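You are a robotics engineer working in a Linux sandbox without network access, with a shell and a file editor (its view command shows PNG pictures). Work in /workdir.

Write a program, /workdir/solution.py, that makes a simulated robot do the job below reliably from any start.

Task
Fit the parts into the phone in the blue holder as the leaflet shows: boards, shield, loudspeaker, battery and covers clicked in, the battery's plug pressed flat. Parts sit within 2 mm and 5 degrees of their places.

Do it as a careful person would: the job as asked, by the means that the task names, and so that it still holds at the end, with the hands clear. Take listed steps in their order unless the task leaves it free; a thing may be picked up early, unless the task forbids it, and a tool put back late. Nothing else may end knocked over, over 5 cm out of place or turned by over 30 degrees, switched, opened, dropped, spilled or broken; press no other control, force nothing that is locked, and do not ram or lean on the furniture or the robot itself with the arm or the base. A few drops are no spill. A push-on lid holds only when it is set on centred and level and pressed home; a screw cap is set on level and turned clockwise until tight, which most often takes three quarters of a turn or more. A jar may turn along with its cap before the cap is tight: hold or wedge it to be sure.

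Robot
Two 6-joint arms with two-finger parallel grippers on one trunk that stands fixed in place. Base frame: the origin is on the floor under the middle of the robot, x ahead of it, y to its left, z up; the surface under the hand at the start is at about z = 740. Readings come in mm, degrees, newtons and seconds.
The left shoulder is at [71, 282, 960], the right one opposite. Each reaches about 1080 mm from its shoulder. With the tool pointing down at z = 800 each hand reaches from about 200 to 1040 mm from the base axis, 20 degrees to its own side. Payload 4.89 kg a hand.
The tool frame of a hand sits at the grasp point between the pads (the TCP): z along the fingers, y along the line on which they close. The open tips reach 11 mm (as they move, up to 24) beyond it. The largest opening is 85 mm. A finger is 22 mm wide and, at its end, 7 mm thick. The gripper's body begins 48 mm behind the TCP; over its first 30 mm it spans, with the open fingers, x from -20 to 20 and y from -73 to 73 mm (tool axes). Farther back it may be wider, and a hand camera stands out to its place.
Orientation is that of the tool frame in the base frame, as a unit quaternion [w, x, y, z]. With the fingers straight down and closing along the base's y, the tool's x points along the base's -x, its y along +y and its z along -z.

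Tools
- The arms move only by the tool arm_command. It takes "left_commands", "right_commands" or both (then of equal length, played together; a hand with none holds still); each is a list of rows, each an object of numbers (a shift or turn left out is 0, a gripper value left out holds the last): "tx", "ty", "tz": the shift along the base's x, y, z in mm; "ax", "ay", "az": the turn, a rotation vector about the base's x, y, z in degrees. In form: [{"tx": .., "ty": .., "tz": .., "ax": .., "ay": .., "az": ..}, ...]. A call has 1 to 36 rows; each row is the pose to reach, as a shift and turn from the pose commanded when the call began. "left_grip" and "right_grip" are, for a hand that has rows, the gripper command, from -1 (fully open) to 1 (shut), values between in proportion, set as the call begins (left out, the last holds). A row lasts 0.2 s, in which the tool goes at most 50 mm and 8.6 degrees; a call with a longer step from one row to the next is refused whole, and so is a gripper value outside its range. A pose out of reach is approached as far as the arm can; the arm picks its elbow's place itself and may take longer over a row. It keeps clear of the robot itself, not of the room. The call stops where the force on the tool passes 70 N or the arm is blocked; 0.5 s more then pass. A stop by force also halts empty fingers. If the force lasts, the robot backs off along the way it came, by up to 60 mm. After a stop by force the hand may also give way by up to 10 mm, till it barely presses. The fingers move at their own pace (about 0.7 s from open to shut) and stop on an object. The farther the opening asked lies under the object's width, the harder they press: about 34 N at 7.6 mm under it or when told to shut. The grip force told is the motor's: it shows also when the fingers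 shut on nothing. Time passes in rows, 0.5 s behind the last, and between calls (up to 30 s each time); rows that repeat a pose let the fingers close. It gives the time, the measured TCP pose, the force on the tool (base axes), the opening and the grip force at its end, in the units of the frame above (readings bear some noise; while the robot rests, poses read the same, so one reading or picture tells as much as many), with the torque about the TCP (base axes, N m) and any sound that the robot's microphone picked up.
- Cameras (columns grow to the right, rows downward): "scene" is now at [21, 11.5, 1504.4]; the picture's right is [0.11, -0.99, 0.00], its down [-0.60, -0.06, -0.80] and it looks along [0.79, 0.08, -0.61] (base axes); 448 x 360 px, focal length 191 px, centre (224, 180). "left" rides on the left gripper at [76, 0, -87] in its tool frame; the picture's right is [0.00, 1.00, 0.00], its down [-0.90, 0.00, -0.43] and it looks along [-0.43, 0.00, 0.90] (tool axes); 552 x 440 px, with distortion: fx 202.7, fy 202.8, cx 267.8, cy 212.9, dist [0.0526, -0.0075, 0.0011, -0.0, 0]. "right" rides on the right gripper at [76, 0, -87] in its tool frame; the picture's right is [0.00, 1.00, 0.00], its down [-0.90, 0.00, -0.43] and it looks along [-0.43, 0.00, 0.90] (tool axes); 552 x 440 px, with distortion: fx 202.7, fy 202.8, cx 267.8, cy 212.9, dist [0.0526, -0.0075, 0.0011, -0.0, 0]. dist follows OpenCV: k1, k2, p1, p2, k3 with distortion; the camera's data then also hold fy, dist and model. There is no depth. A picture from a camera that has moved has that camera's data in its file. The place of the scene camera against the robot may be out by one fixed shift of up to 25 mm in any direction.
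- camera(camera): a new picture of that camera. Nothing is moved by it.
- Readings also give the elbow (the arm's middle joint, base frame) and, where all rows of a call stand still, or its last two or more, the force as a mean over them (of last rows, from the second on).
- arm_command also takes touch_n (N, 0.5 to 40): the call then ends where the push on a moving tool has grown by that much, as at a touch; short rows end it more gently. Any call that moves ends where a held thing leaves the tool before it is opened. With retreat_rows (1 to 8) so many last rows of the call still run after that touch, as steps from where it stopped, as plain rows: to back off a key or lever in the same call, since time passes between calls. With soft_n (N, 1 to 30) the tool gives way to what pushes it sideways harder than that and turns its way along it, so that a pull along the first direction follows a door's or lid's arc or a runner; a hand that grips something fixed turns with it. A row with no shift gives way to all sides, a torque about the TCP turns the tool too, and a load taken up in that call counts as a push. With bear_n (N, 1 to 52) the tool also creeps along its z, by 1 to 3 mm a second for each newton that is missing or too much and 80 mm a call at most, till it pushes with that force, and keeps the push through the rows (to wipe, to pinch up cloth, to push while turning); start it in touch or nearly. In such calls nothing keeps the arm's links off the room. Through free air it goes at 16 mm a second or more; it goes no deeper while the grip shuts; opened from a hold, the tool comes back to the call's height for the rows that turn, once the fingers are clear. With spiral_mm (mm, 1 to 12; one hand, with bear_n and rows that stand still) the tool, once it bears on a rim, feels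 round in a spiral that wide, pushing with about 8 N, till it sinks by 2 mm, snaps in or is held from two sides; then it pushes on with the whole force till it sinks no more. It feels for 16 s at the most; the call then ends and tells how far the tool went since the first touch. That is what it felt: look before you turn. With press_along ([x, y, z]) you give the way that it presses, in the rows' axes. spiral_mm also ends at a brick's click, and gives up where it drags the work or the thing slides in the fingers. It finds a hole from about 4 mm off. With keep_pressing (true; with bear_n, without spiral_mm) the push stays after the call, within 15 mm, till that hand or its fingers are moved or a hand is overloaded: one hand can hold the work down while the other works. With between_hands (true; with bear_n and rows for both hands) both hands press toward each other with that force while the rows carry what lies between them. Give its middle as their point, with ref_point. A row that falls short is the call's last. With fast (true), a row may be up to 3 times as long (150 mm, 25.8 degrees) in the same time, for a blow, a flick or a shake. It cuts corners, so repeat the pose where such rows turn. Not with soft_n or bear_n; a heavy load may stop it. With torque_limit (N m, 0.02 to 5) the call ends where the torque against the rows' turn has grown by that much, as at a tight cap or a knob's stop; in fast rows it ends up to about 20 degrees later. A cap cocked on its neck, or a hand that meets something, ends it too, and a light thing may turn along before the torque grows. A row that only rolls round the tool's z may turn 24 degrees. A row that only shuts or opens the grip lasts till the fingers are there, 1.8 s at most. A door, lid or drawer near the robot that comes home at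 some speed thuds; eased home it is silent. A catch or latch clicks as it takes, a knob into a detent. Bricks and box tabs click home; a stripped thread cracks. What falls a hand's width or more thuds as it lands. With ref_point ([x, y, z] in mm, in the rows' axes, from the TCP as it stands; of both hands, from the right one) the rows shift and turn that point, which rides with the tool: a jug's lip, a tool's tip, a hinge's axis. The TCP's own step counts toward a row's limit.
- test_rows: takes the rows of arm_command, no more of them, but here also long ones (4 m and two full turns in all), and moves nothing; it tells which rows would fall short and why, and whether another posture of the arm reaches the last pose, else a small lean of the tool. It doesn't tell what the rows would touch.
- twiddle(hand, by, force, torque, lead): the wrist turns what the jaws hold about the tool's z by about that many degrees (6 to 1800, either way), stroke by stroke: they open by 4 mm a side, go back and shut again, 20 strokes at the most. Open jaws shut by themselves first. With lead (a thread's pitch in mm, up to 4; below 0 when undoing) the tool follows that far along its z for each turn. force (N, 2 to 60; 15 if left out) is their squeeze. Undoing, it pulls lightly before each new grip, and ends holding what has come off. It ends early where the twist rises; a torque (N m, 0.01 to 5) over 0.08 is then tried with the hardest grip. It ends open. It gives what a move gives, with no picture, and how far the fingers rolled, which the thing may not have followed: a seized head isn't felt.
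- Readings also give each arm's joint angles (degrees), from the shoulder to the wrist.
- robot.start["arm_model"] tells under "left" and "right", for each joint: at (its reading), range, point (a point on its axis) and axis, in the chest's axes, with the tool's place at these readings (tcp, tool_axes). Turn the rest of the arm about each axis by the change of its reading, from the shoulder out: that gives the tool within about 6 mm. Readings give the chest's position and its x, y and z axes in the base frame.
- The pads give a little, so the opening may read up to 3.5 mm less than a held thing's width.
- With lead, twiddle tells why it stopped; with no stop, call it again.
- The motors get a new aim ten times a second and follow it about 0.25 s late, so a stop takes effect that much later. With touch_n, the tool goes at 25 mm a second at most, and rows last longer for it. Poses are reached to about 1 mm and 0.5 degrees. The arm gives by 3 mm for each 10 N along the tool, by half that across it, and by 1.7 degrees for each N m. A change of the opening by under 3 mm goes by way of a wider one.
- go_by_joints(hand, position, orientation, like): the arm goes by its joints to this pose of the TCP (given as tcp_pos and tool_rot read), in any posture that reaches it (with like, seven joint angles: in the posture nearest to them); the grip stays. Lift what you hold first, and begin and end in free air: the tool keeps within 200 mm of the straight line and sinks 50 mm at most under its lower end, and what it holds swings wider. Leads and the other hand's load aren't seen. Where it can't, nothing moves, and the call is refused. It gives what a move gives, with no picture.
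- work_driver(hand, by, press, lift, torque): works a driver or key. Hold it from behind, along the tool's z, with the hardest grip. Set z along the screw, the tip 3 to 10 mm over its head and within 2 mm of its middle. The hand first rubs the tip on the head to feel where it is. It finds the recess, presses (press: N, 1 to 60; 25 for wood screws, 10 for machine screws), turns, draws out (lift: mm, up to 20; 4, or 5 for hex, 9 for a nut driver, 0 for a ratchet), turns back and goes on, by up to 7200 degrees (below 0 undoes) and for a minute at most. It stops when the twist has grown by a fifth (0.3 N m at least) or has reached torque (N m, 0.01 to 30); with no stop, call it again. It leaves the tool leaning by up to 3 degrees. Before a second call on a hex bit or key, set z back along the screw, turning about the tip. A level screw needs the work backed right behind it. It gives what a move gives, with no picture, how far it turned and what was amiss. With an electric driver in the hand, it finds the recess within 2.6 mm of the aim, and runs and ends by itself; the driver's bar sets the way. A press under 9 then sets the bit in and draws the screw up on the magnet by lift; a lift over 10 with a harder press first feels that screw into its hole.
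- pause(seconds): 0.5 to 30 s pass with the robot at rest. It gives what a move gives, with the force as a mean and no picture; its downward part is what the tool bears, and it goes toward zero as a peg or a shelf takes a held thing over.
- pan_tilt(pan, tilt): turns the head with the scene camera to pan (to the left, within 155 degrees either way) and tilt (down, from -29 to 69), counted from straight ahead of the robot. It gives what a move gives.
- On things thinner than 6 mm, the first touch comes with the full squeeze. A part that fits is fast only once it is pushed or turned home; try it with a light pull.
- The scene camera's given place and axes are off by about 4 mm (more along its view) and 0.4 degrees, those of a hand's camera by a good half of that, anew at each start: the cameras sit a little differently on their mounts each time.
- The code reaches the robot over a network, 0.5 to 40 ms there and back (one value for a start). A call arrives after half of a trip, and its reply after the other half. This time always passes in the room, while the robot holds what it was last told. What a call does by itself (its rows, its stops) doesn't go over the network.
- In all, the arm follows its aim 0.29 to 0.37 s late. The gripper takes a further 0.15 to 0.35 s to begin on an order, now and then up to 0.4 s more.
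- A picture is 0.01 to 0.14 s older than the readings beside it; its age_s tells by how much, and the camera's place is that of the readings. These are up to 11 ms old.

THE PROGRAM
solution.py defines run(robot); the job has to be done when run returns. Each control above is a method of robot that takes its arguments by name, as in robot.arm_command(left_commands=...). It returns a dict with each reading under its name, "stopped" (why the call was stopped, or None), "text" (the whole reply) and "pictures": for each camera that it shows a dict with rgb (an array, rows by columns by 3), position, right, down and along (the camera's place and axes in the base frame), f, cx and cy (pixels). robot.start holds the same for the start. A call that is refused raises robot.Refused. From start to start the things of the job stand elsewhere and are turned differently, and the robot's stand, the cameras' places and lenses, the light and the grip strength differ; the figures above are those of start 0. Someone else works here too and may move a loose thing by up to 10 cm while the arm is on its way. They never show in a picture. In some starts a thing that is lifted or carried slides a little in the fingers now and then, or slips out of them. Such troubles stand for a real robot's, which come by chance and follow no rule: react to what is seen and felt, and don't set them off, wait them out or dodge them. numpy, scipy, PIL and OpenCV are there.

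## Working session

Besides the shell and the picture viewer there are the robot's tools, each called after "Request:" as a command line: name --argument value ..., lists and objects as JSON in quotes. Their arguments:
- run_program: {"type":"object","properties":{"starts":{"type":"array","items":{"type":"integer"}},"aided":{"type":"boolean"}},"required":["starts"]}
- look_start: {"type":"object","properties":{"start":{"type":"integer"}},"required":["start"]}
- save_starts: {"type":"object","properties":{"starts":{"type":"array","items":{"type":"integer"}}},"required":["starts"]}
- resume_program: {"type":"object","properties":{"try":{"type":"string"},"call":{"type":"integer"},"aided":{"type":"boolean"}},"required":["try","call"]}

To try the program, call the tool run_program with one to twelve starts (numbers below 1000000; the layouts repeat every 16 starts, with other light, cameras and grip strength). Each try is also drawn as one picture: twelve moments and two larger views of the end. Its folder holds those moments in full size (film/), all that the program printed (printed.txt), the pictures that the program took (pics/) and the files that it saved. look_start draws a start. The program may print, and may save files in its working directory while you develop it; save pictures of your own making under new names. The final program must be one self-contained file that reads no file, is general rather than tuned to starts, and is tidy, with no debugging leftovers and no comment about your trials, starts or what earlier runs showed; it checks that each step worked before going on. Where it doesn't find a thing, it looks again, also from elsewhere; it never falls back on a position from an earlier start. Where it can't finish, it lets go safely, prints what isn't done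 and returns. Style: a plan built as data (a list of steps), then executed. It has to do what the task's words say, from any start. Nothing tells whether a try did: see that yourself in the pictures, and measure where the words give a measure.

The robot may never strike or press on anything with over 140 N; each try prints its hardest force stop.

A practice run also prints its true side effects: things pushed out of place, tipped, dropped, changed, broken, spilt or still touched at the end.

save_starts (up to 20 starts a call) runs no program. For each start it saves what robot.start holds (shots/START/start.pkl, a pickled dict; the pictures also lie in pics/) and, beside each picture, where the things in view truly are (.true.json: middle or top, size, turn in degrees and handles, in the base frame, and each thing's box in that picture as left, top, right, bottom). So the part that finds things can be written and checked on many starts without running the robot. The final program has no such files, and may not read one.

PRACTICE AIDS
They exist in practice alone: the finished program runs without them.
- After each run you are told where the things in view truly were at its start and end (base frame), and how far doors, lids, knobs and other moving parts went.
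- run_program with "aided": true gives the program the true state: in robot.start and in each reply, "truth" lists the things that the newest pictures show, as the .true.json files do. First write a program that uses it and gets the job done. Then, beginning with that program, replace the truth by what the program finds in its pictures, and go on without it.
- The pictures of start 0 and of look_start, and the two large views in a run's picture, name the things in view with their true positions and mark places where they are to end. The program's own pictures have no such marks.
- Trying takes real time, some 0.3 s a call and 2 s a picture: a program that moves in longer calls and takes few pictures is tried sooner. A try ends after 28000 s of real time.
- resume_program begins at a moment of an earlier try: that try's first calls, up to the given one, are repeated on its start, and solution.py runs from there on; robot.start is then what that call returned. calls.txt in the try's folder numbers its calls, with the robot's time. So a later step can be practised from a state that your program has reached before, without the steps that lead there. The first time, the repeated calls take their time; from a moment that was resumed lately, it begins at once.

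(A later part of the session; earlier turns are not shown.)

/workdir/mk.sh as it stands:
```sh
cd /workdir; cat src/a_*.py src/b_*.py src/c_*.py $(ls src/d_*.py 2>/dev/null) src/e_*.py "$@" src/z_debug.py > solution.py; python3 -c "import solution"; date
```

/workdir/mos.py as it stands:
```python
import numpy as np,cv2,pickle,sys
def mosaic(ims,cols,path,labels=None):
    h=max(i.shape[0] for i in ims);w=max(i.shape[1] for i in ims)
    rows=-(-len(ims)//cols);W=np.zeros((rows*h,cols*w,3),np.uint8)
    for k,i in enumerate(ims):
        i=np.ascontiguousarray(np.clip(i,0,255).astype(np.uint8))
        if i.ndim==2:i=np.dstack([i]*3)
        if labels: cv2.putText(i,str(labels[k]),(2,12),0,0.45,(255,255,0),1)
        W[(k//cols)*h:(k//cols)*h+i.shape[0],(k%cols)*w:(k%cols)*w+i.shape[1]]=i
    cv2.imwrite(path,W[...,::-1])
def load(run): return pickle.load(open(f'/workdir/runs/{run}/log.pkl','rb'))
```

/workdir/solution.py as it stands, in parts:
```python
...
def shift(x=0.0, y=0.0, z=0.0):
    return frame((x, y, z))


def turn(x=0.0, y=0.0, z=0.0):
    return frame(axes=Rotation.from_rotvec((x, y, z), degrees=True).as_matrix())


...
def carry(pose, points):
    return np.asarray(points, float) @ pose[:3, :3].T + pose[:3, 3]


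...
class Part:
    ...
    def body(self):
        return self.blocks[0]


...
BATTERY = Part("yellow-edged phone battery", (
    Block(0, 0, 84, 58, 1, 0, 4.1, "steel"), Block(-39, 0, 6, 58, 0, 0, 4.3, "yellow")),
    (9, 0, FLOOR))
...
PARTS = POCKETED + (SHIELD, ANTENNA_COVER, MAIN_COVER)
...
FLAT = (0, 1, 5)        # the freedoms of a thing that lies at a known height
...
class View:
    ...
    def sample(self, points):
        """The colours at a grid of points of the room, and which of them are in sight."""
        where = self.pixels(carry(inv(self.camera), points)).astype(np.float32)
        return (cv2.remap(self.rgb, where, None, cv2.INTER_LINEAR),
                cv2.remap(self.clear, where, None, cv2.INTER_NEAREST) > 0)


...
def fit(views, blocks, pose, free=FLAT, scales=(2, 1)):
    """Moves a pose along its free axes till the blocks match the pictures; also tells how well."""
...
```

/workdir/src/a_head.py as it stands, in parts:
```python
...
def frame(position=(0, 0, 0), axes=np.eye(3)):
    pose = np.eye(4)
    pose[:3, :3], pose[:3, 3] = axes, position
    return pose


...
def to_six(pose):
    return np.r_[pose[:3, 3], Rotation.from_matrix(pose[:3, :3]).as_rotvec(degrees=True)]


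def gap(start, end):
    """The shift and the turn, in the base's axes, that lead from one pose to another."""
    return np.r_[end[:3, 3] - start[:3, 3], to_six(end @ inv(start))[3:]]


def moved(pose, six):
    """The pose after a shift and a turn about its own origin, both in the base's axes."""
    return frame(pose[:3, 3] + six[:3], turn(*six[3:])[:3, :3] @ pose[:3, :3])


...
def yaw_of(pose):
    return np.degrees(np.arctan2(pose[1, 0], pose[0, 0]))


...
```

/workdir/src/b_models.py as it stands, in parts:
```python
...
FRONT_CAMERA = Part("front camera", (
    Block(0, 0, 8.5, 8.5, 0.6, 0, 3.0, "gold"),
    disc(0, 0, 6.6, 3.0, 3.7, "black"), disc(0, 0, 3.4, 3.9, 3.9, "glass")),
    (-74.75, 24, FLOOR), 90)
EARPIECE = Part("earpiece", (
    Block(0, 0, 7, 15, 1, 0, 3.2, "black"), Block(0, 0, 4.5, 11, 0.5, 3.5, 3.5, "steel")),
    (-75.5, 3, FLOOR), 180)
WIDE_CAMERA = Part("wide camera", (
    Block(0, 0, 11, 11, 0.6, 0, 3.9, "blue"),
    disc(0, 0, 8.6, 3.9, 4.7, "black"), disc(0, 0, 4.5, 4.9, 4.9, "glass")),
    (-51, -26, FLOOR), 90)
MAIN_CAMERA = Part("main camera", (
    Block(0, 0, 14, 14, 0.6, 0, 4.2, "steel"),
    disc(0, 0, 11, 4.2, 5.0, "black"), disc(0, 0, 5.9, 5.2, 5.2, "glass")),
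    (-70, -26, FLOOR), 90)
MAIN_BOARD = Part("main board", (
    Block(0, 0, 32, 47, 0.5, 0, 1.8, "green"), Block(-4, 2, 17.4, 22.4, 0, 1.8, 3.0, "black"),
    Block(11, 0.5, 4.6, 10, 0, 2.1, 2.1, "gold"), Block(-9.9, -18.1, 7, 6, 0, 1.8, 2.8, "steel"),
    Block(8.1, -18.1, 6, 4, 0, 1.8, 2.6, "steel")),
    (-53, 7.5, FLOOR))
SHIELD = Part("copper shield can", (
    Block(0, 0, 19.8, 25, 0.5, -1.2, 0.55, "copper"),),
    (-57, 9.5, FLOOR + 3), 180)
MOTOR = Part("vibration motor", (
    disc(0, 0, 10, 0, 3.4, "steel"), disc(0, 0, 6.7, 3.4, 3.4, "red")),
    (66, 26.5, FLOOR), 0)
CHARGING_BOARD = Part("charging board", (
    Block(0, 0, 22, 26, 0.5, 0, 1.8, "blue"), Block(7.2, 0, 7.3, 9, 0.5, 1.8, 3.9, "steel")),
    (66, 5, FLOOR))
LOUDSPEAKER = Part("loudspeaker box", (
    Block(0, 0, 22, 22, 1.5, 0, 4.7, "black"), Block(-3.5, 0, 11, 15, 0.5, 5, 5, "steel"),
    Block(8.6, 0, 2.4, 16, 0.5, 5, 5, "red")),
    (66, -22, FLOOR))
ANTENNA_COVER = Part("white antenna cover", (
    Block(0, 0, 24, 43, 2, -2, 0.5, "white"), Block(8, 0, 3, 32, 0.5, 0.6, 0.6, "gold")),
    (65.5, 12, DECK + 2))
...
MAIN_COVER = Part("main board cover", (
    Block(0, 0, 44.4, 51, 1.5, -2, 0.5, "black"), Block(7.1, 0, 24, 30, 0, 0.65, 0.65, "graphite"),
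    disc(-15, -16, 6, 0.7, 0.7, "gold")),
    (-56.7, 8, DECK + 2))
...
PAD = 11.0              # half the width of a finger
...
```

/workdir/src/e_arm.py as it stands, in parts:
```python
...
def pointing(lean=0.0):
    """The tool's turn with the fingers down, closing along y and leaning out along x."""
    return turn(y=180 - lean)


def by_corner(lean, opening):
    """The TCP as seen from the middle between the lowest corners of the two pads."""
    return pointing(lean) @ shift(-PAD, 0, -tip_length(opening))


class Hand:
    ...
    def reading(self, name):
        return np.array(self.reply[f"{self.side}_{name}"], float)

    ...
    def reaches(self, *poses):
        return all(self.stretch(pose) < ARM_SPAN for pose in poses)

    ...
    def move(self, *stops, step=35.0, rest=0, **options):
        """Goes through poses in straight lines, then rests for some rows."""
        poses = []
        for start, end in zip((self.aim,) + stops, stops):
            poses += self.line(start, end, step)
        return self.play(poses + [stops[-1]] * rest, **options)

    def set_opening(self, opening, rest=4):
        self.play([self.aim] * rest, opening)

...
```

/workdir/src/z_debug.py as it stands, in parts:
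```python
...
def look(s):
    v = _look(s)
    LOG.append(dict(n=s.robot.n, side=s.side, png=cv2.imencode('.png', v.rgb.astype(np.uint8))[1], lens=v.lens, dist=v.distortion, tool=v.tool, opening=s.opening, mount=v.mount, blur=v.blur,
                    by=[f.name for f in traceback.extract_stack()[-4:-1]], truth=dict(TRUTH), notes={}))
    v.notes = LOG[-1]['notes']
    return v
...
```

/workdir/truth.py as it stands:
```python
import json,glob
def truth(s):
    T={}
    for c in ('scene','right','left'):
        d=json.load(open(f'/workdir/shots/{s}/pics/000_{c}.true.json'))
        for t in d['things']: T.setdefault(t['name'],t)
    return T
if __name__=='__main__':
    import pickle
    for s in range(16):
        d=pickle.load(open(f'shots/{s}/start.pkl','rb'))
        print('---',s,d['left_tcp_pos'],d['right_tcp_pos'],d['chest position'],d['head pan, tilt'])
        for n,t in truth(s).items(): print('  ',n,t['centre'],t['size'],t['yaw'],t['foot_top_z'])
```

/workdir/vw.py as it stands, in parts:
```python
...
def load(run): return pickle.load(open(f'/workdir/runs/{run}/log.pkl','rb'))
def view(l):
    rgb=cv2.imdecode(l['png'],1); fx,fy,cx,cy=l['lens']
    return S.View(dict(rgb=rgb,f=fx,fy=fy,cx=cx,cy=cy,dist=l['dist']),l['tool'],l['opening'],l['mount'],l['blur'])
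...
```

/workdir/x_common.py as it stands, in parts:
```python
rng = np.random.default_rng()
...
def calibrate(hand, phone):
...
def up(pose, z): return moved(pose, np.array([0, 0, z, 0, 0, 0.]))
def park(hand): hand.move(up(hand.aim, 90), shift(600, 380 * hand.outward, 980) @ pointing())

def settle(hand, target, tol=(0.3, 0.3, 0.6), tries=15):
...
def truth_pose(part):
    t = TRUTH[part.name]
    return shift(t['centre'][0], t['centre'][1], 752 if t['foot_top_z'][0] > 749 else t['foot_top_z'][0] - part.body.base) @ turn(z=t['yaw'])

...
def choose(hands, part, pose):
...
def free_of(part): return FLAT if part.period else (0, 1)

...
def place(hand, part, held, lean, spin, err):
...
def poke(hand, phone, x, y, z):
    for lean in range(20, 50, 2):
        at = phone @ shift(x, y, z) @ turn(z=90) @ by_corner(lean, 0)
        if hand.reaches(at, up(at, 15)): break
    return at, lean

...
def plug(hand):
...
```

View /workdir/pics/v.png

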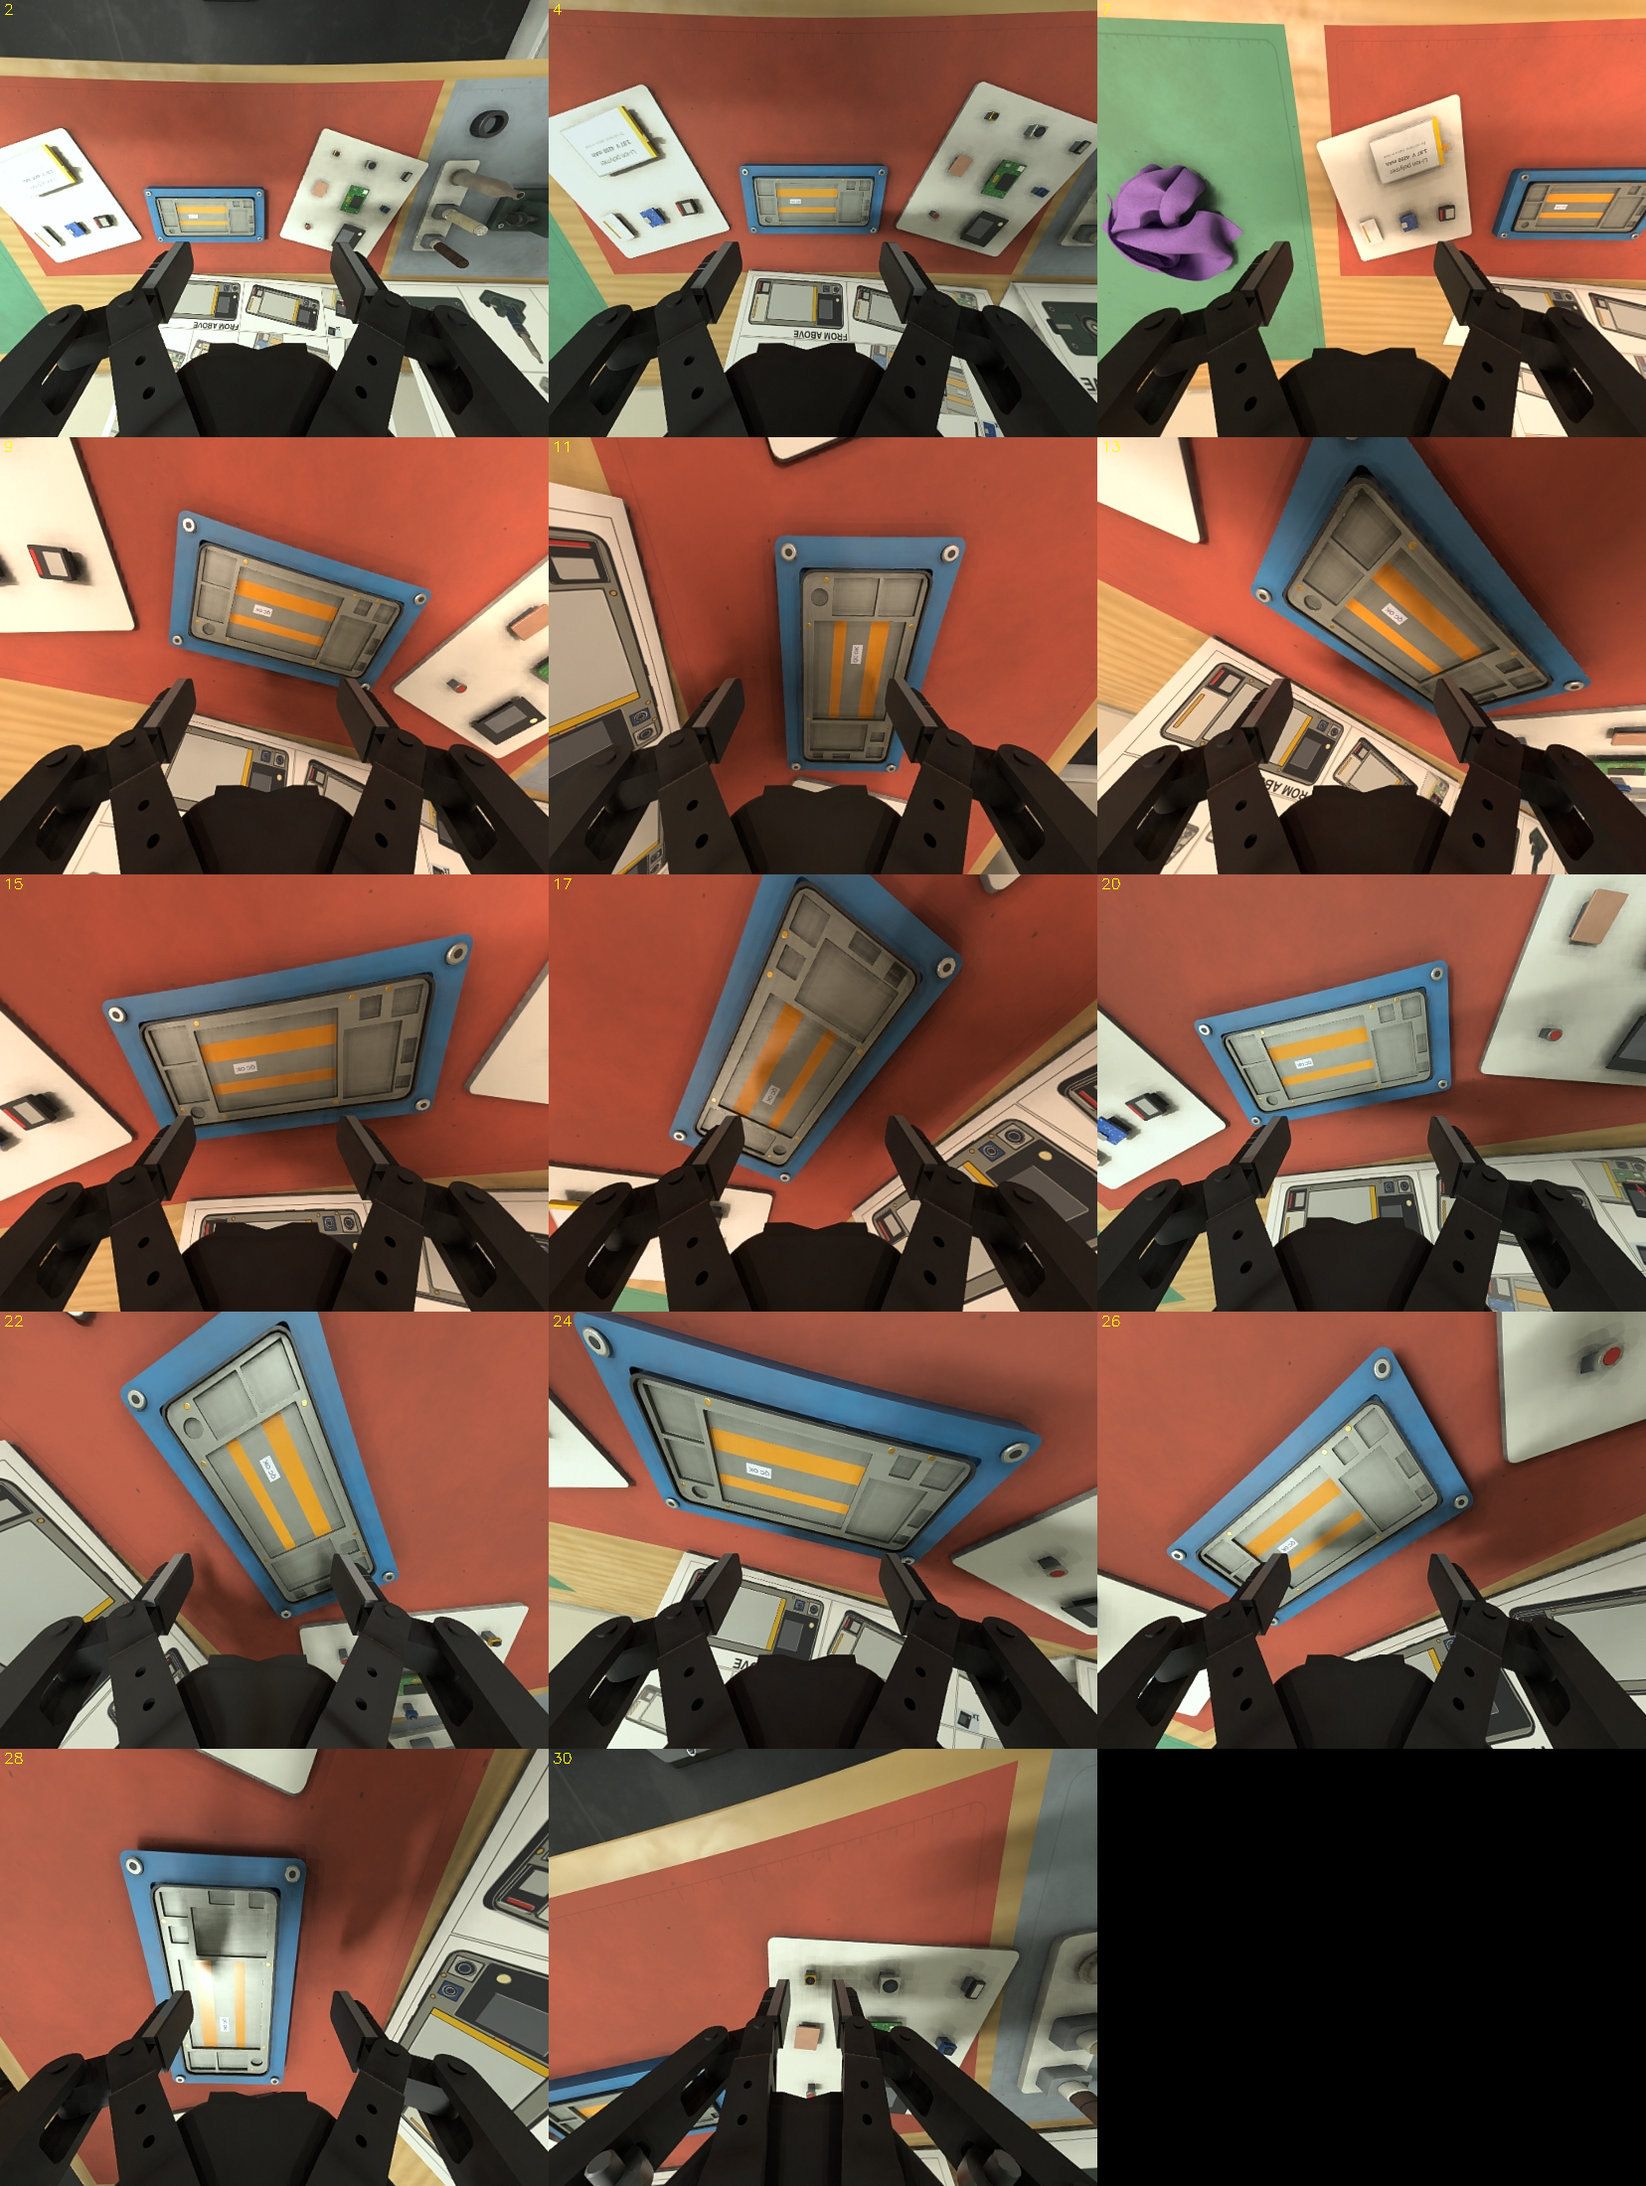

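```bash
cd /workdir && cat > d1.py <<'EOF'
from vw import *
from solution import *
from mos import mosaic
import glob
runs=[r.split('/')[-1] for r in sorted(glob.glob('runs/014*')+glob.glob('runs/015*'))]
def grid(hx,hy,pitch,z):
    x,y=np.meshgrid(np.arange(-hx,hx+1e-6,pitch),np.arange(hy,-hy-1e-6,-pitch)); return np.dstack([x,y,np.full_like(x,z)])
ims=[];D=[]
for r in runs:
    L=load(r); cast={}
    ph=[l for l in L if 'empty phone frame' in l['truth']][0]['truth']['empty phone frame']['centre']
    phone=shift(*ph[:2],750)@turn(z=-90)
    for side in ('left','right'):
        cs=[]
        for l in L:
            if l['by'][-1]=='calibrate' and l['side']==side:
                v=view(l); c,ok=v.sample(carry(phone,grid(75,34,2,4))); cs.append(np.median(c[ok],0))
        if cs: cs=np.array(cs); cast[side]=np.median(cs/cs.mean(1,keepdims=True),0); print(r,side,cs.mean(1).round(),cast[side],(cs/cs.mean(1,keepdims=True)).std(0))
    for part in PARTS:
        best=None
        for l in L:
            t=l['truth'].get(part.name)
            if not t or t['tilt']>1 or abs(t['foot_top_z'][0]-part.body.base-752)>0.6 or abs(t['centre'][1]-ph[1])<110: continue
            pose=shift(*t['centre'][:2],752)@turn(z=t['yaw'])
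            q=(inv(l['tool'])@pose)[:3,3]
            if abs(q[1])<8 and abs(q[0])<30 and 28<q[2]<60 and l['opening']>min(80,part.body.length+10) or (part is BATTERY and abs(q[1])<8 and abs(q[0])<30 and q[2]>20): best=(l,pose); break
        if best is None: ims.append(np.zeros((121,121,3))); continue
        l,pose=best; v=view(l); pose,m=fit([v],part.blocks,pose,FLAT if part.period else (0,1),(1,))
        h=0.75*max(part.body.length,part.body.width)
        c,ok=v.sample(carry(pose,grid(h,h,h/60,part.body.face)))
        ims.append(c/cast[l['side']]); D.append((r,l['n'],part.name,pose,cast[l['side']],m))
pickle.dump(D,open('d1.pkl','wb'))
mosaic(ims,12,'pics/v.png')
EOF
python3 d1.py
```

```text
014_start12 left [153. 133. 129. 155. 193.] [1.04 1.07 0.9 ] [0.01 0.02 0.03]
014_start12 right [111.  80.  99.  93.  94.] [1.23 1.03 0.73] [0.01 0.01 0.01]
014_start13 left [156. 140. 128. 145. 185.] [1.15 1.04 0.82] [0.01 0.02 0.03]
014_start13 right [87. 71. 79. 83. 82.] [1.22 1.05 0.74] [0.01 0.01 0.01]
014_start15 left [117. 107. 105. 112. 145.] [1.12 1.04 0.84] [0.02 0.01 0.03]
014_start15 right [77. 76. 89. 84. 83.] [1.21 1.04 0.75] [0.01 0.01 0.01]
014_start3 left [130. 135. 135. 154. 172.] [1.13 1.06 0.81] [0.01 0.01 0.02]
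014_start3 right [ 93.  78. 108.  84.  88.] [1.18 1.05 0.78] [0.01 0.01 0.02]
014_start4 left [144. 121. 121. 119. 156.] [1.08 1.06 0.86] [0.01 0.01 0.02]
014_start4 right [93. 81. 91. 82. 80.] [1.15 1.06 0.79] [0.   0.02 0.02]
014_start5 left [171. 165. 154. 171. 188.] [1.1  1.07 0.83] [0.02 0.01 0.03]
014_start5 right [107. 106. 123. 112. 107.] [1.15 1.07 0.79] [0.01 0.01 0.02]
015_start13 left [155. 133. 127. 156. 160.] [1.14 1.04 0.82] [0.01 0.02 0.03]
015_start15 left [121. 110. 116. 122. 139.] [1.12 1.04 0.84] [0.02 0.01 0.03]
015_start28 left [161. 154. 139. 164. 212.] [1.04 1.06 0.91] [0.01 0.02 0.03]
015_start29 left [120. 109.  96. 120. 146.] [1.09 1.05 0.87] [0.01 0.02 0.02]
015_start3 right [91. 73. 97. 76. 75.] [1.18 1.05 0.78] [0.01 0.01 0.02]
015_start31 left [136. 122. 125. 139. 161.] [1.06 1.03 0.9 ] [0.01 0.01 0.03]
```

View /workdir/pics/v.png

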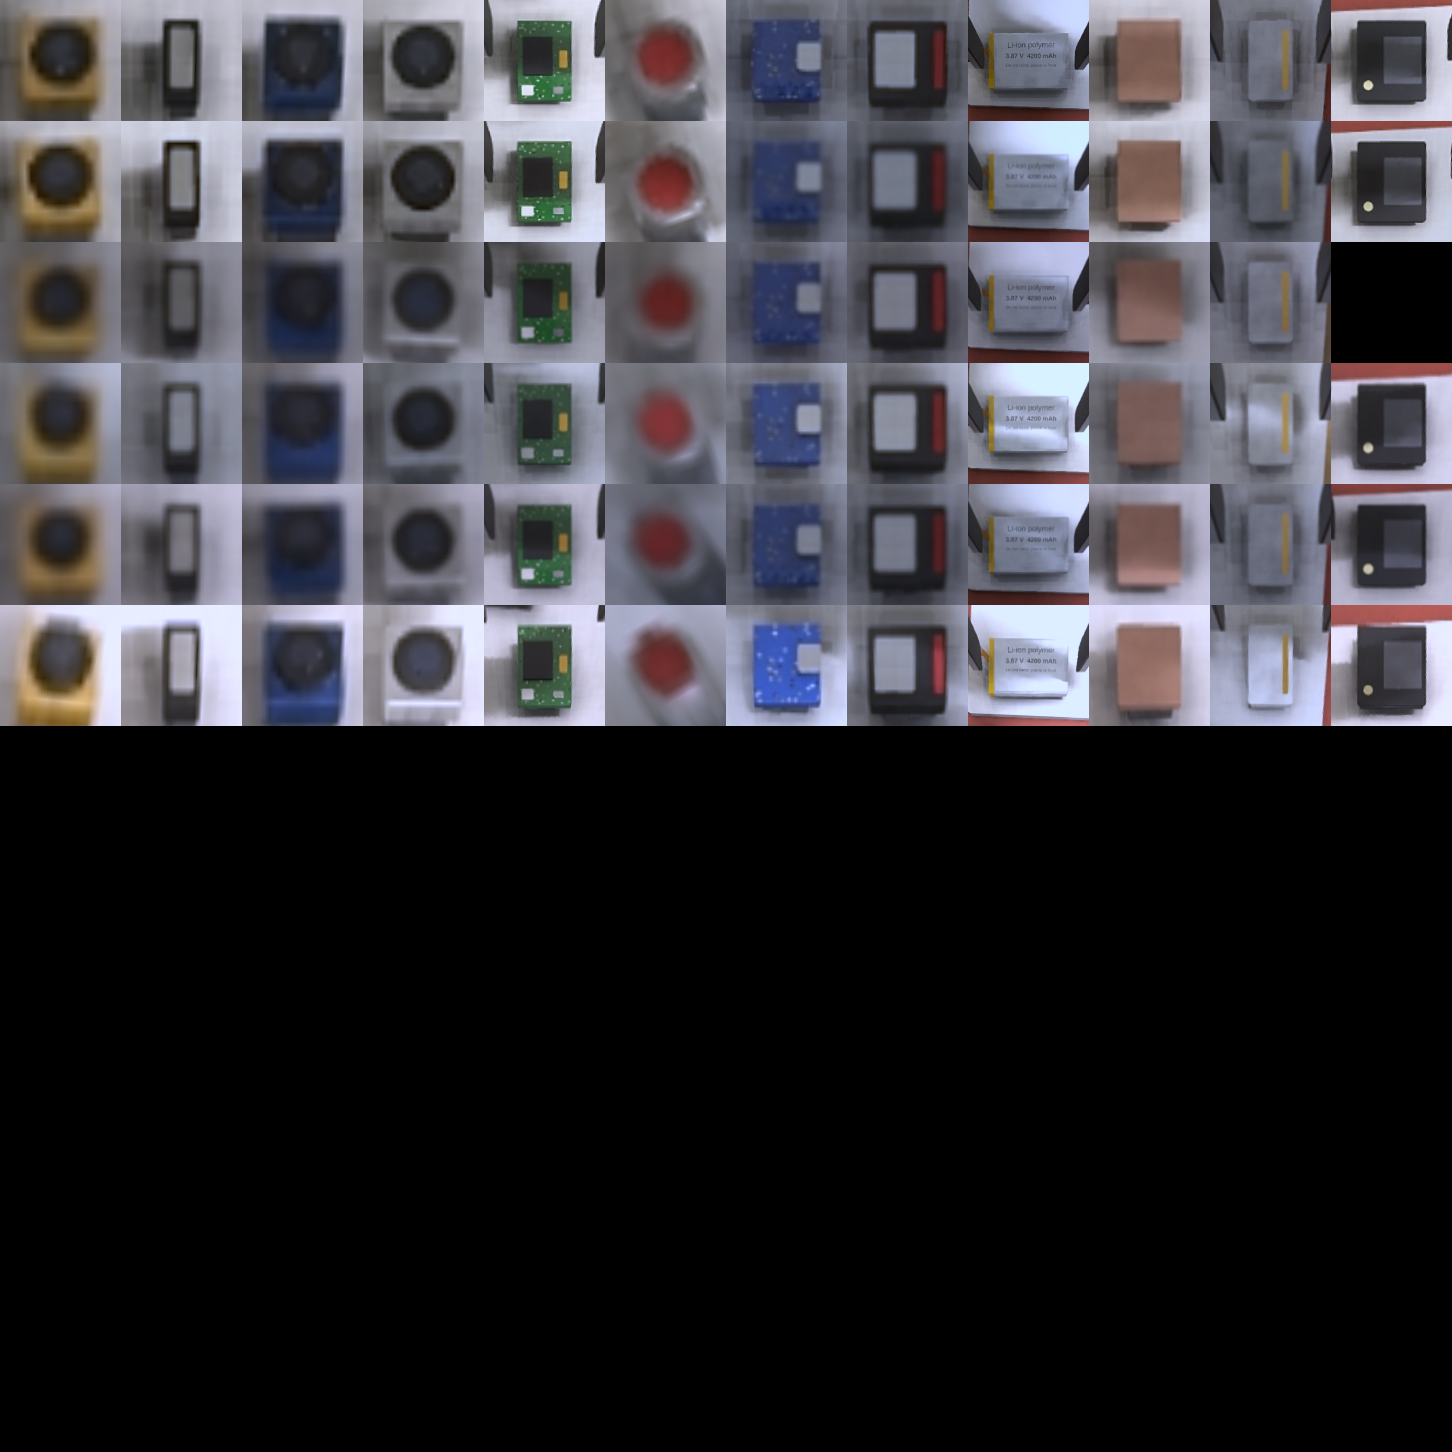

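```bash
cd /workdir && cat > d2.py <<'EOF'
from truth import truth
import numpy as np, solution as S
PH=[(815,-50),(865,50),(765,-50),(915,-100),(865,-50),(965,-50),(915,-100),(815,-50),(815,-150),(915,0),(865,-100),(765,-100),(765,50),(765,0),(865,50),(815,0)]
R={}
for s in range(32):
    for n,t in truth(s).items(): R.setdefault(n,{})[s%16]=(t['centre'][0]-PH[s%16][0],t['centre'][1]-PH[s%16][1],t['centre'][0],t['yaw'])
for n,d in R.items():
    a=np.array(list(d.values())); print(n,len(d),a.min(0),a.max(0))
EOF
python3 d2.py; grep -h -E "TOUCH|PLACED|WIGGLE|RELEASE" runs/014_start12/printed.txt | cut -c1-170 | head -24; grep -h -B3 -A2 "left the tool" runs/014_*/printed.txt | cut -c1-220
```

```text
  RELEASE front camera kin [ 0.23  0.21  5.46 -0.1  -0.05 -0.15] truth dx -0.25 dy 1.00 yaw 1.0 tilt 1 z [758.0, 763.0]
  PLACED [ 0.03 -0.59  0.    0.    0.    1.59] 0.57 truth dx -0.25 dy 0.00 yaw 0.0 tilt 0 z [753.0, 757.0] call 51
  TOUCH over 0.09
  PLACED [ 0.17 -0.11  0.    0.    0.    0.78] 0.86 truth dx 0.75 dy 0.00 yaw 0.0 tilt 0 z [753.0, 757.0] call 59
  RELEASE earpiece kin [-0.43 -0.66  6.01  0.12  0.17 -0.27] truth dx -0.50 dy -1.00 yaw 0.0 tilt 0 z [759.0, 763.0]
  PLACED [0.15 0.82 0.   0.   0.   0.69] 1.11 truth dx -0.50 dy 0.00 yaw 0.0 tilt 0 z [753.0, 757.0] call 76
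  TOUCH over 0.49
  PLACED [-0.26  0.15  0.    0.    0.   -0.02] 0.8 truth dx -0.50 dy 0.00 yaw 0.0 tilt 0 z [753.0, 757.0] call 84
  RELEASE wide camera kin [ 0.78  0.61  4.74  0.1  -0.32 -0.11] truth dx 1.00 dy 1.00 yaw 0.0 tilt 0 z [758.0, 763.0]
  PLACED [-0.2  -0.91  0.    0.    0.    0.78] 0.71 truth dx 0.00 dy 0.00 yaw 1.0 tilt 0 z [753.0, 758.0] call 103
  TOUCH over 0.29
  PLACED [-0.41 -0.61  0.    0.    0.   -1.04] 1.1 truth dx -1.00 dy 0.00 yaw 1.0 tilt 0 z [753.0, 758.0] call 111
  RELEASE main camera kin [-0.66 -0.74  4.65 -0.33  0.13 -0.08] truth dx -1.00 dy -1.00 yaw 0.0 tilt 0 z [758.0, 764.0]
  PLACED [-0.25 -0.2   0.    0.    0.    0.4 ] 1.0 truth dx 0.00 dy 0.00 yaw 0.0 tilt 0 z [753.0, 759.0] call 132
  TOUCH over -0.01
  PLACED [ 0.23  0.39  0.    0.    0.   -0.25] 1.26 truth dx 0.00 dy 1.00 yaw 0.0 tilt 0 z [753.0, 759.0] call 140
  RELEASE main board kin [-0.34  0.64  5.53  0.23 -0.08  0.05] truth dx 0.00 dy 0.50 yaw 0.0 tilt 1 z [758.0, 762.0]
  PLACED [-0.09  1.1   0.    0.    0.   -0.35] 0.95 truth dx 0.00 dy 0.50 yaw 0.0 tilt 0 z [754.0, 758.0] call 167
  TOUCH over 0.19
  PLACED [ 0.16  0.55  0.    0.    0.   -0.53] 0.9 truth dx 0.00 dy 0.50 yaw 0.0 tilt 0 z [753.0, 756.0] call 175
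  RELEASE copper shield can kin [-1.08 -0.18  2.91 -0.06  0.19 -0.03] truth dx -1.00 dy -0.50 yaw 1.0 tilt 0 z [758.0, 760.0]
  PLACED [-0.09  0.96  0.    0.    0.    1.31] 1.22 truth dx 0.00 dy 0.50 yaw 1.0 tilt 0 z [757.0, 759.0] call 192
  TOUCH over 0.54
  PLACED [-0.12  0.17  0.    0.    0.    0.56] 1.08 truth dx 0.00 dy -0.50 yaw 1.0 tilt 0 z [756.0, 757.0] call 200
== vibration motor left lean 4 found [865.6  172.94 743.    -0.    -0.   -90.04] 0.47995686531066895
  settle (14, array([-0.22,  0.04, -1.23]))
[236] closed 3.2 t 302.9 p [863.7 173.2 770. ] e [ 0.66  1.02  4.27  0.23 -0.24  0.16] F [-2.1  4.6  8.1] w 10.8 18.0
   # 237 ['stopped in row 3 (left hand): the held thing left the tool; the commanded pose is now the measured one']
  before [ 0.44 -0.31 -1.24 -0.36 -0.22 -0.28] 0.41 held [ 0.24 -5.41 -1.21 -0.36 -0.22 -0.28] 0.89 [752.0, 766.0] 89 10.8 17.5
   # 239 ['stops so far: 1, the hardest at 93 N', 'stopped in row 4 (left hand): the force on the tool passed its limit at 93 N (the readings are from after the stop); the commanded pose is now the measured one']
--
== main camera right lean 2 found [752.91 134.38 752.     0.     0.   -83.97] 1.4336698055267334
  settle (3, array([ 0.77, -0.31, -0.29]))
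[131] closed 4 t 196.9 p [751.7 134.8 781.1] e [-1.13  0.71  3.   -0.34 -0.08  0.27] F [-0.7 -0.7  5.7] w 9.7 3.9
   # 132 ['stopped in row 3 (right hand): the held thing left the tool; the commanded pose is now the measured one']
  before [ 0.22  0.44 -0.29  0.06  0.34 -1.22] 1.29 held [ -1.     3.56  -0.28  -0.02   0.35 -30.69] 0.76 [752.0, 757.0] 0 8.9 0.0
  MISSED
--
  PLACED [-0.19 -0.09  0.    0.    0.   -1.88] 1.0 truth dx 0.00 dy 0.00 yaw -1.0 tilt 0 z [753.0, 757.0] call 299
== loudspeaker box right lean 4 found [ 970.73 -303.53  752.     -0.     -0.    -96.05] 2.100813865661621
  settle (0, array([0.55, 0.55, 0.1 ]))
   # 305 ['stopped in row 4 (right hand): the held thing left the tool; the commanded pose is now the measured one']
[305] closed 4 t 421.2 p [ 968.5 -304.1  780.9] e [ 0.  0.  0. -0.  0.  0.] F [ 0.7 -0.3  1.9] w 16.6 0.8
  before [-0.34  0.22  0.1   0.1  -0.08 -0.16] 1.91 held [ 0.11  1.26  0.1   0.11 -0.08 -8.21] 0.63 [752.0, 757.0] 0 18.0 0.2
  MISSED
== loudspeaker box right lean 4 found [ 970.62 -301.63  752.     -0.     -0.    -96.83] 1.9201017618179321
  settle (0, array([ 0.54,  0.07, -0.  ]))
   # 313 ['stopped in row 4 (right hand): the held thing left the tool; the commanded pose is now the measured one']
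[313] closed 4 t 429.1 p [ 968.5 -302.1  780.3] e [ 0.  0.  0.  0.  0. -0.] F [ 0.1 -0.9  0.5] w 18.0 0.1
  before [-0.2   0.63  0.    0.09  0.11  0.3 ] 1.93 held [ 0.92  2.13  0.    0.09  0.11 -4.16] 0.7 [745.0, 760.0] 30 18.0 0.0
--
  settle (2, array([-0.3 , -0.03,  0.28]))
[148] closed 4 t 197.2 p [787.6 191.3 774.8] e [ 0.39 -0.25 -0.01 -0.15 -0.06  0.1 ] F [ 0.8 -0.1  0.3] w 32.0 12.6
  before [-0.14 -0.14  0.28 -0.07  0.14 -0.1 ] 1.54 held [ 0.04  0.21  0.28 -0.07  0.14  0.4 ] 1.53 [767.0, 770.0] 0 32.0 12.1
   # 151 ['stopped in row 8 (left hand): the held thing left the tool; the commanded pose is now the measured one']
  phone [-0.63  0.16  0.    0.    0.   -0.06] 1.75 slid [ 1.91 -4.2   0.   -0.   -0.    2.92] 0.37 truth dx -58.00 dy -21.50 yaw 0.0 tilt 29 z [740.0, 758.0]
  settle (7, array([-0.29, -0.25,  0.38]))
--
  settle (2, array([ 0.64,  0.04, -0.  ]))
[207] closed 1.8 t 279.3 p [852.5 128.2 778.8] e [-0.65  0.1   0.31  0.02  0.08 -0.01] F [-0.4  0.9  0.2] w 9.2 13.2
  before [ 0.09  1.17 -0.    0.06 -0.05  0.01] 0.86 held [ 0.1   1.09 -0.    0.06 -0.05  0.01] 2.12 [767.0, 771.0] 0 9.2 13.2
   # 210 ['stopped in row 8 (right hand): the held thing left the tool; the commanded pose is now the measured one']
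  phone [ 0.33 -0.49  0.    0.    0.    0.06] 1.54 slid [ 0.4  -0.22 -0.   -0.    0.   -0.  ] 0.91 truth dx -224.00 dy -37.50 yaw 7.0 tilt 0 z [745.0, 749.0]
  settle (10, array([ 0.04, -0.29,  0.5 ]))
--
  settle (1, array([ 0.17,  0.12, -0.24]))
[379] closed 4 t 521.5 p [928.1 229.6 774.6] e [-0.27 -0.    0.33  0.19 -0.02 -0.18] F [-0.3 -0.5  0.8] w 44.3 11.1
  before [ 0.1   0.05 -0.24 -0.01 -0.19  0.18] 1.36 held [-0.14  0.25 -0.24 -0.01 -0.19  0.17] 1.4 [766.0, 769.0] 0 44.3 10.3
   # 382 ['stopped in row 8 (left hand): the held thing left the tool; the commanded pose is now the measured one']
  phone [-0.03 -0.22  0.    0.    0.    0.05] 1.18 slid [-1.04 -0.47  0.    0.    0.   -0.29] 0.29 truth dx -66.30 dy -12.00 yaw -7.0 tilt 0 z [740.0, 743.0]
  settle (14, array([ 0.22, -0.54, -0.14]))Traceback (most recent call last):
  File "/workdir/d2.py", line 6, in <module>
    for n,t in truth(s).items(): R.setdefault(n,{})[s%16]=(t['centre'][0]-PH[s%16][0],t['centre'][1]-PH[s%16][1],t['centre'][0],t['yaw'])
                                                                                                                                ~^^^^^^^
KeyError: 'yaw'
```

```bash
cd /workdir && sed -i "s/t\['yaw'\]/t.get('yaw',0)/" d2.py && python3 d2.py
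```

```text
main camera 16 [-167.  195.  619. -103.] [-85. 264. 798. -58.]
wide camera 16 [-111.  267.  695. -117.] [-15. 312. 858. -72.]
front camera 12 [-164.  138.  601. -105.] [-70. 209. 781. -60.]
earpiece 16 [-170.  252.  639. -114.] [-72. 323. 798. -69.]
vibration motor 9 [ -36.  168.  729. -109.] [ 44. 211. 875. -64.]
main board 16 [-107.  210.  678. -106.] [-25. 254. 858. -61.]
copper shield can 16 [-107.  149.  658. -113.] [-17. 193. 858. -68.]
charging board 16 [ -43. -270.  751.  -98.] [  63. -207.  978.  -64.]
loudspeaker box 16 [ -37. -217.  749. -109.] [  68. -154.  971.  -75.]
yellow-edged phone battery 16 [-141. -265.  651. -101.] [ -38. -181.  877.  -67.]
main board cover 16 [ -35.  239.  754. -112.] [ 46. 287. 930. -67.]
steel heater tube 16 [-70. 405. 695. -90.] [-70. 405. 895. -90.]
knurled ring nut 16 [-145.  415.  620.  -90.] [-145.  415.  820.  -90.]
new heater 14 [-10. 405. 755. -90.] [-10. 405. 955. -90.]
heater stand 10 [-10. 405. 755. -90.] [-10. 405. 955. -90.]
burnt heater 7 [ 50. 405. 815. -90.] [  50.  405. 1015.  -90.]
white antenna cover 16 [ -50. -327.  754.  -99.] [  75. -264.  996.  -65.]
battery parts board 11 [ -88. -263.  706.  -97.] [  19. -205.  934.  -70.]
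small parts board 11 [ -95.  208.  733. -108.] [-13. 250. 870. -64.]
empty phone frame 5 [  0.   0. 765. -90.] [  0.   0. 915. -90.]
battery ribbon plug 3 [-114. -175.  655.    0.] [ -92. -137.  723.    0.]
```

```bash
cd /workdir && cat > e10.py <<'EOF'

def grip_of(part, lean, flat=False):
    b = part.body
    z = b.base if flat else b.face - min(b.face - b.base + 1.0, 3.9)
    y = -20 if part is BATTERY else -min(PAD, 0.6 / max(np.tan(np.radians(lean)), 1e-6))
    return shift(0, y, z) @ turn(z=90) @ by_corner(lean, b.length)

def over(hand, site, opening, least=0):
    for lean in range(least, 50, 2):
        pose = site @ by_corner(lean, opening)
        if hand.reaches(pose, up(pose, 10)): break
    return pose

def survey(hand, tag):
    for x, y in ((-20, 60), (-50, 180), (-30, 290), (40, 220)):
        hand.move(over(hand, shift(*hand.phone[:3, 3]) @ shift(x - 11, y * hand.outward, 100), 85), opening=85, rest=3)
        hand.look().notes.update(kind='survey', tag=tag)

def close_views(hand, point, tag):
    views = []
    way = -np.sign(point[1] - hand.phone[1, 3]) if abs(point[1] - hand.phone[1, 3]) > 110 else hand.outward
    for aside, high in ((70, 30), (0, 25)):
        hand.move(over(hand, shift(point[0] - 5, point[1] + aside * way, 755 + high), 85), opening=85 if aside else 70, rest=3)
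        views.append(hand.look()); views[-1].notes.update(kind='close', tag=tag)
    return views

def examine(hand, part, tag):
    views = close_views(hand, TRUTH[part.name]['centre'], tag)
    t = TRUTH[part.name]; top = max(b.face for b in part.blocks); mid = (top + part.body.base) / 2
    best = None
    for a in (range(0, 360, 45) if t['tilt'] > 4 else [0]):
        z = t['foot_top_z'][0] - part.body.base + mid if t['tilt'] < 2 else t['centre'][2]
        pose = shift(*t['centre'][:2], z) @ turn(z=a) @ turn(x=t['tilt']) @ turn(z=t['yaw'] - a) @ shift(z=-mid)
        r = fit(views, part.blocks, pose, (0, 1, 2, 3, 4, 5) if part.period else (0, 1, 2, 3, 4), (1,))
        if best is None or r[1] > best[1]: best = r
    flat, m = fit(views, part.blocks, pose, (0, 1, 2, 5) if part.period else (0, 1, 2), (1,))
    print('  EXAMINE', part.name, tag, t['centre'], t['yaw'], t['tilt'], t['foot_top_z'], '6dof', best[0][:3, 3], best[0][:2, 2] * 57, round(best[1], 2), 'flat', flat[:3, 3], round(yaw_of(flat), 1), round(m, 2), 'call', hand.robot.n)
    views[-1].notes.update(pose=best[0] if t['tilt'] > 3 else flat, part=part.name)
    return best[0] if t['tilt'] > 3 else flat

def pick(hand, part, pose, lean, flat):
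    w = part.body.length; grip = grip_of(part, lean)
    hand.move(up(pose @ grip, 22), opening=min(85, w + 12))
    hand.move(up(pose @ grip, 7), rest=2)
    settle(hand, up(pose @ grip, 6), (1, 0.3, 1) if part is BATTERY else (1, .7, 1))
    push = rng.choice([0, 1, 2.5]); sq = rng.choice([1.2, 2, 4])
    if not flat: sq = 2.5 if w < 12 else 4
    if part is BATTERY: sq = 8
    free = hand.move(up(pose @ grip, -3 * flat), step=0.8, touch_n=2, rest=1)
    z0 = gap(pose @ grip_of(part, lean, True), hand.pose)[2]
    if free: settle(hand, pose @ grip, (1, 0.7, 0.4)) if part is not BATTERY else 0
    elif z0 > 1.5: print('  BLOCKED', z0); hand.move(up(hand.aim, 20)); return None
    else: hand.move(up(hand.aim, -push), rest=1)
    z1 = gap(pose @ grip_of(part, lean, True), hand.pose)[2]; f1 = hand.reading('wrist_force')[2]
    hand.set_opening(w + 2, 2)
    hand.set_opening(w - sq)
    z2 = gap(pose @ grip_of(part, lean, True), hand.pose)[2]; f2 = hand.reading('wrist_force')[2]; g = hand.reading('gripper_force')
    before = inv(hand.pose) @ pose
    hand.move(up(hand.aim, 768 - pose[2, 3]), step=8, rest=2)
    v = hand.look(); v.notes.update(kind='held', part=part.name)
    held, m2 = fit([v], part.blocks, v.tool @ before, free_of(part), (1,))
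    held = inv(v.tool) @ held; ok = hand.reading('gripper_force') > 1.2 and TRUTH[part.name]['foot_top_z'][0] > 760
    print('  PICK', part.name, 'flat' if flat else 'post', 'OK' if ok else 'MISS', 'lean', lean, 'push', push, 'sq', sq, 'z', np.r_[z0, z1, z2], 'F', np.r_[f1, f2, g], 'held', to_six(grip @ held), round(m2, 2), TRUTH[part.name]['foot_top_z'], TRUTH[part.name]['tilt'], hand.opening, hand.reading('gripper_force'), 'call', hand.robot.n)
    if not ok: hand.set_opening(85)
    return held if ok else None

def drag(hand, part, pose, way):
    top = carry(pose, (0, 0, max(b.face for b in part.blocks)))
    at = over(hand, shift(*top), 0, 16); push = rng.choice([0.5, 1.2, 2.5]); t0 = TRUTH[part.name]
    hand.move(up(at, 25), opening=0, rest=3); hand.move(up(at, 8)); zs = []
    for i in range(3):
        hand.move(up(hand.aim, -14), step=0.8, touch_n=2); zs.append(gap(at, hand.pose)[2])
        hand.move(up(hand.aim, -push), moved(hand.aim, np.r_[way / 3, -push, 0, 0, 0]), step=3, rest=1); zs.append(hand.reading('wrist_force')[2])
        hand.move(up(hand.aim, push + 3))
    hand.move(up(hand.aim, 25), opening=70, rest=3); hand.look(); t = TRUTH[part.name]
    print('  DRAG', part.name, 'push', push, 'way', way, 'z,F', np.array(zs), 'moved', np.subtract(t['centre'], t0['centre']), 'yaw', t0['yaw'], t['yaw'], 'tilt', t0['tilt'], t['tilt'], t0['foot_top_z'], t['foot_top_z'], 'call', hand.robot.n)

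def press(hand, part, phone, spin=0):
    at, lean = poke(hand, phone @ shift(*part.place[:2]) @ turn(z=spin), 3 * (part is CHARGING_BOARD), 0, 13)
    hand.move(up(at, 8), opening=0, rest=3)
    hand.move(at, step=4)
    hand.move(up(at, -10), step=0.5, touch_n=2)
    z = lambda: 13 + gap(at, hand.pose)[2]
    exp = part.place[2] + max(b.face for b in part.blocks if abs(b.x) < b.length / 2 + 7 and abs(b.y) < b.width / 2)
    a = z() - exp
    hand.move(up(hand.aim, -3), step=1.5, rest=2); print('  TOUCH', part.name, round(a, 2), 'PUSH', round(z() - exp, 2), hand.reading('wrist_force'))
    hand.move(up(hand.pose, 12), step=4)

def run(robot):
    left = Hand(robot, 'left'); right = Hand(robot, 'right')
    park(right)
    for pose in (shift(760, 0, 980) @ pointing(15), shift(830, -40, 930) @ pointing(15)):
        left.move(pose, rest=3); left.look().notes.update(kind='lookout')
    phone = shift(*TRUTH['empty phone frame']['centre'][:2], 750) @ turn(z=-90)
    calibrate(left, phone); survey(left, 'start'); park(left)
    calibrate(right, phone); survey(right, 'start'); active = right
    def use(hand):
        nonlocal active
        if hand is not active: park(active); active = hand; hand.move(shift(phone[0, 3] - 100, phone[1, 3] + 150 * hand.outward, 900) @ pointing())
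    for part in (FRONT_CAMERA, EARPIECE, WIDE_CAMERA, MAIN_CAMERA, MAIN_BOARD, SHIELD, MOTOR, CHARGING_BOARD, LOUDSPEAKER, ANTENNA_COVER, BATTERY, MAIN_COVER):
      try:
        pose = truth_pose(part); print('==', part.name)
        hands = [left, right] if pose[1, 3] > phone[1, 3] else [right, left]
        use(choose(hands, part, pose)[0])
        pose = examine(active, part, 'post')
        hand, lean, pose, spin = choose([active], part, pose)
        held = pick(hand, part, pose, lean, False)
        if held is not None:
            goal = hand.phone @ shift(*part.place[:2], 18) @ turn(z=spin) @ inv(held)
            hand.move(moved(hand.aim, gap(hand.aim, goal) * rng.uniform(0.1, 0.9)), step=25)
            hand.move(goal, step=25, opening=min(85, part.body.length + 10), rest=2)
        hand.move(up(hand.aim, 40)); survey(hand, part.name)
        pose = examine(hand, part, 'dropped')
        for i in range(3):
            t = TRUTH[part.name]; rel = (inv(phone) @ pose)[:3, 3]
            if t['tilt'] > 60: break
            if t['tilt'] > 3: way = pose[:2, 2] / norm(pose[:2, 2]) * 24
            elif i == 0 and rel[2] < -8: way = np.array([0, -np.sign(rel[0]) * 12]) if abs(rel[0]) < 110 + part.body.length / 2 else np.array([-12., 0])
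            else: break
            drag(hand, part, pose, way); pose = examine(hand, part, 'dragged')
        good = 0
        for i in range(5):
            if TRUTH[part.name]['tilt'] > 10: break
            pose = frame(pose[:3, 3]) @ turn(z=yaw_of(pose))
            hand, lean, pose, spin = choose([active], part, pose)
            held = pick(hand, part, pose, lean, True)
            if held is not None:
                good += 1
                if good == 3 or i >= 3 or part.body.face > 2.5:
                    local = place(hand, part, held, lean, spin, (0, 0)); press(hand, part, local, spin)
                    examine(hand, part, 'placed')
                    if part is BATTERY: plug(hand)
                    break
                spot = hand.phone @ shift(rng.uniform(-40, 40), -130, -9.5 - part.body.base) @ inv(held)
                hand.move(up(spot, 28), up(spot, 3), rest=1); hand.set_opening(min(85, part.body.length + 10)); hand.move(up(spot, 28)); hand.look()
            pose = examine(hand, part, 'again')
      except Exception: print(traceback.format_exc())
    park(active)
EOF
sh mk.sh x_common.py e10.py
```

```text
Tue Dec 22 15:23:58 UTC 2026
```

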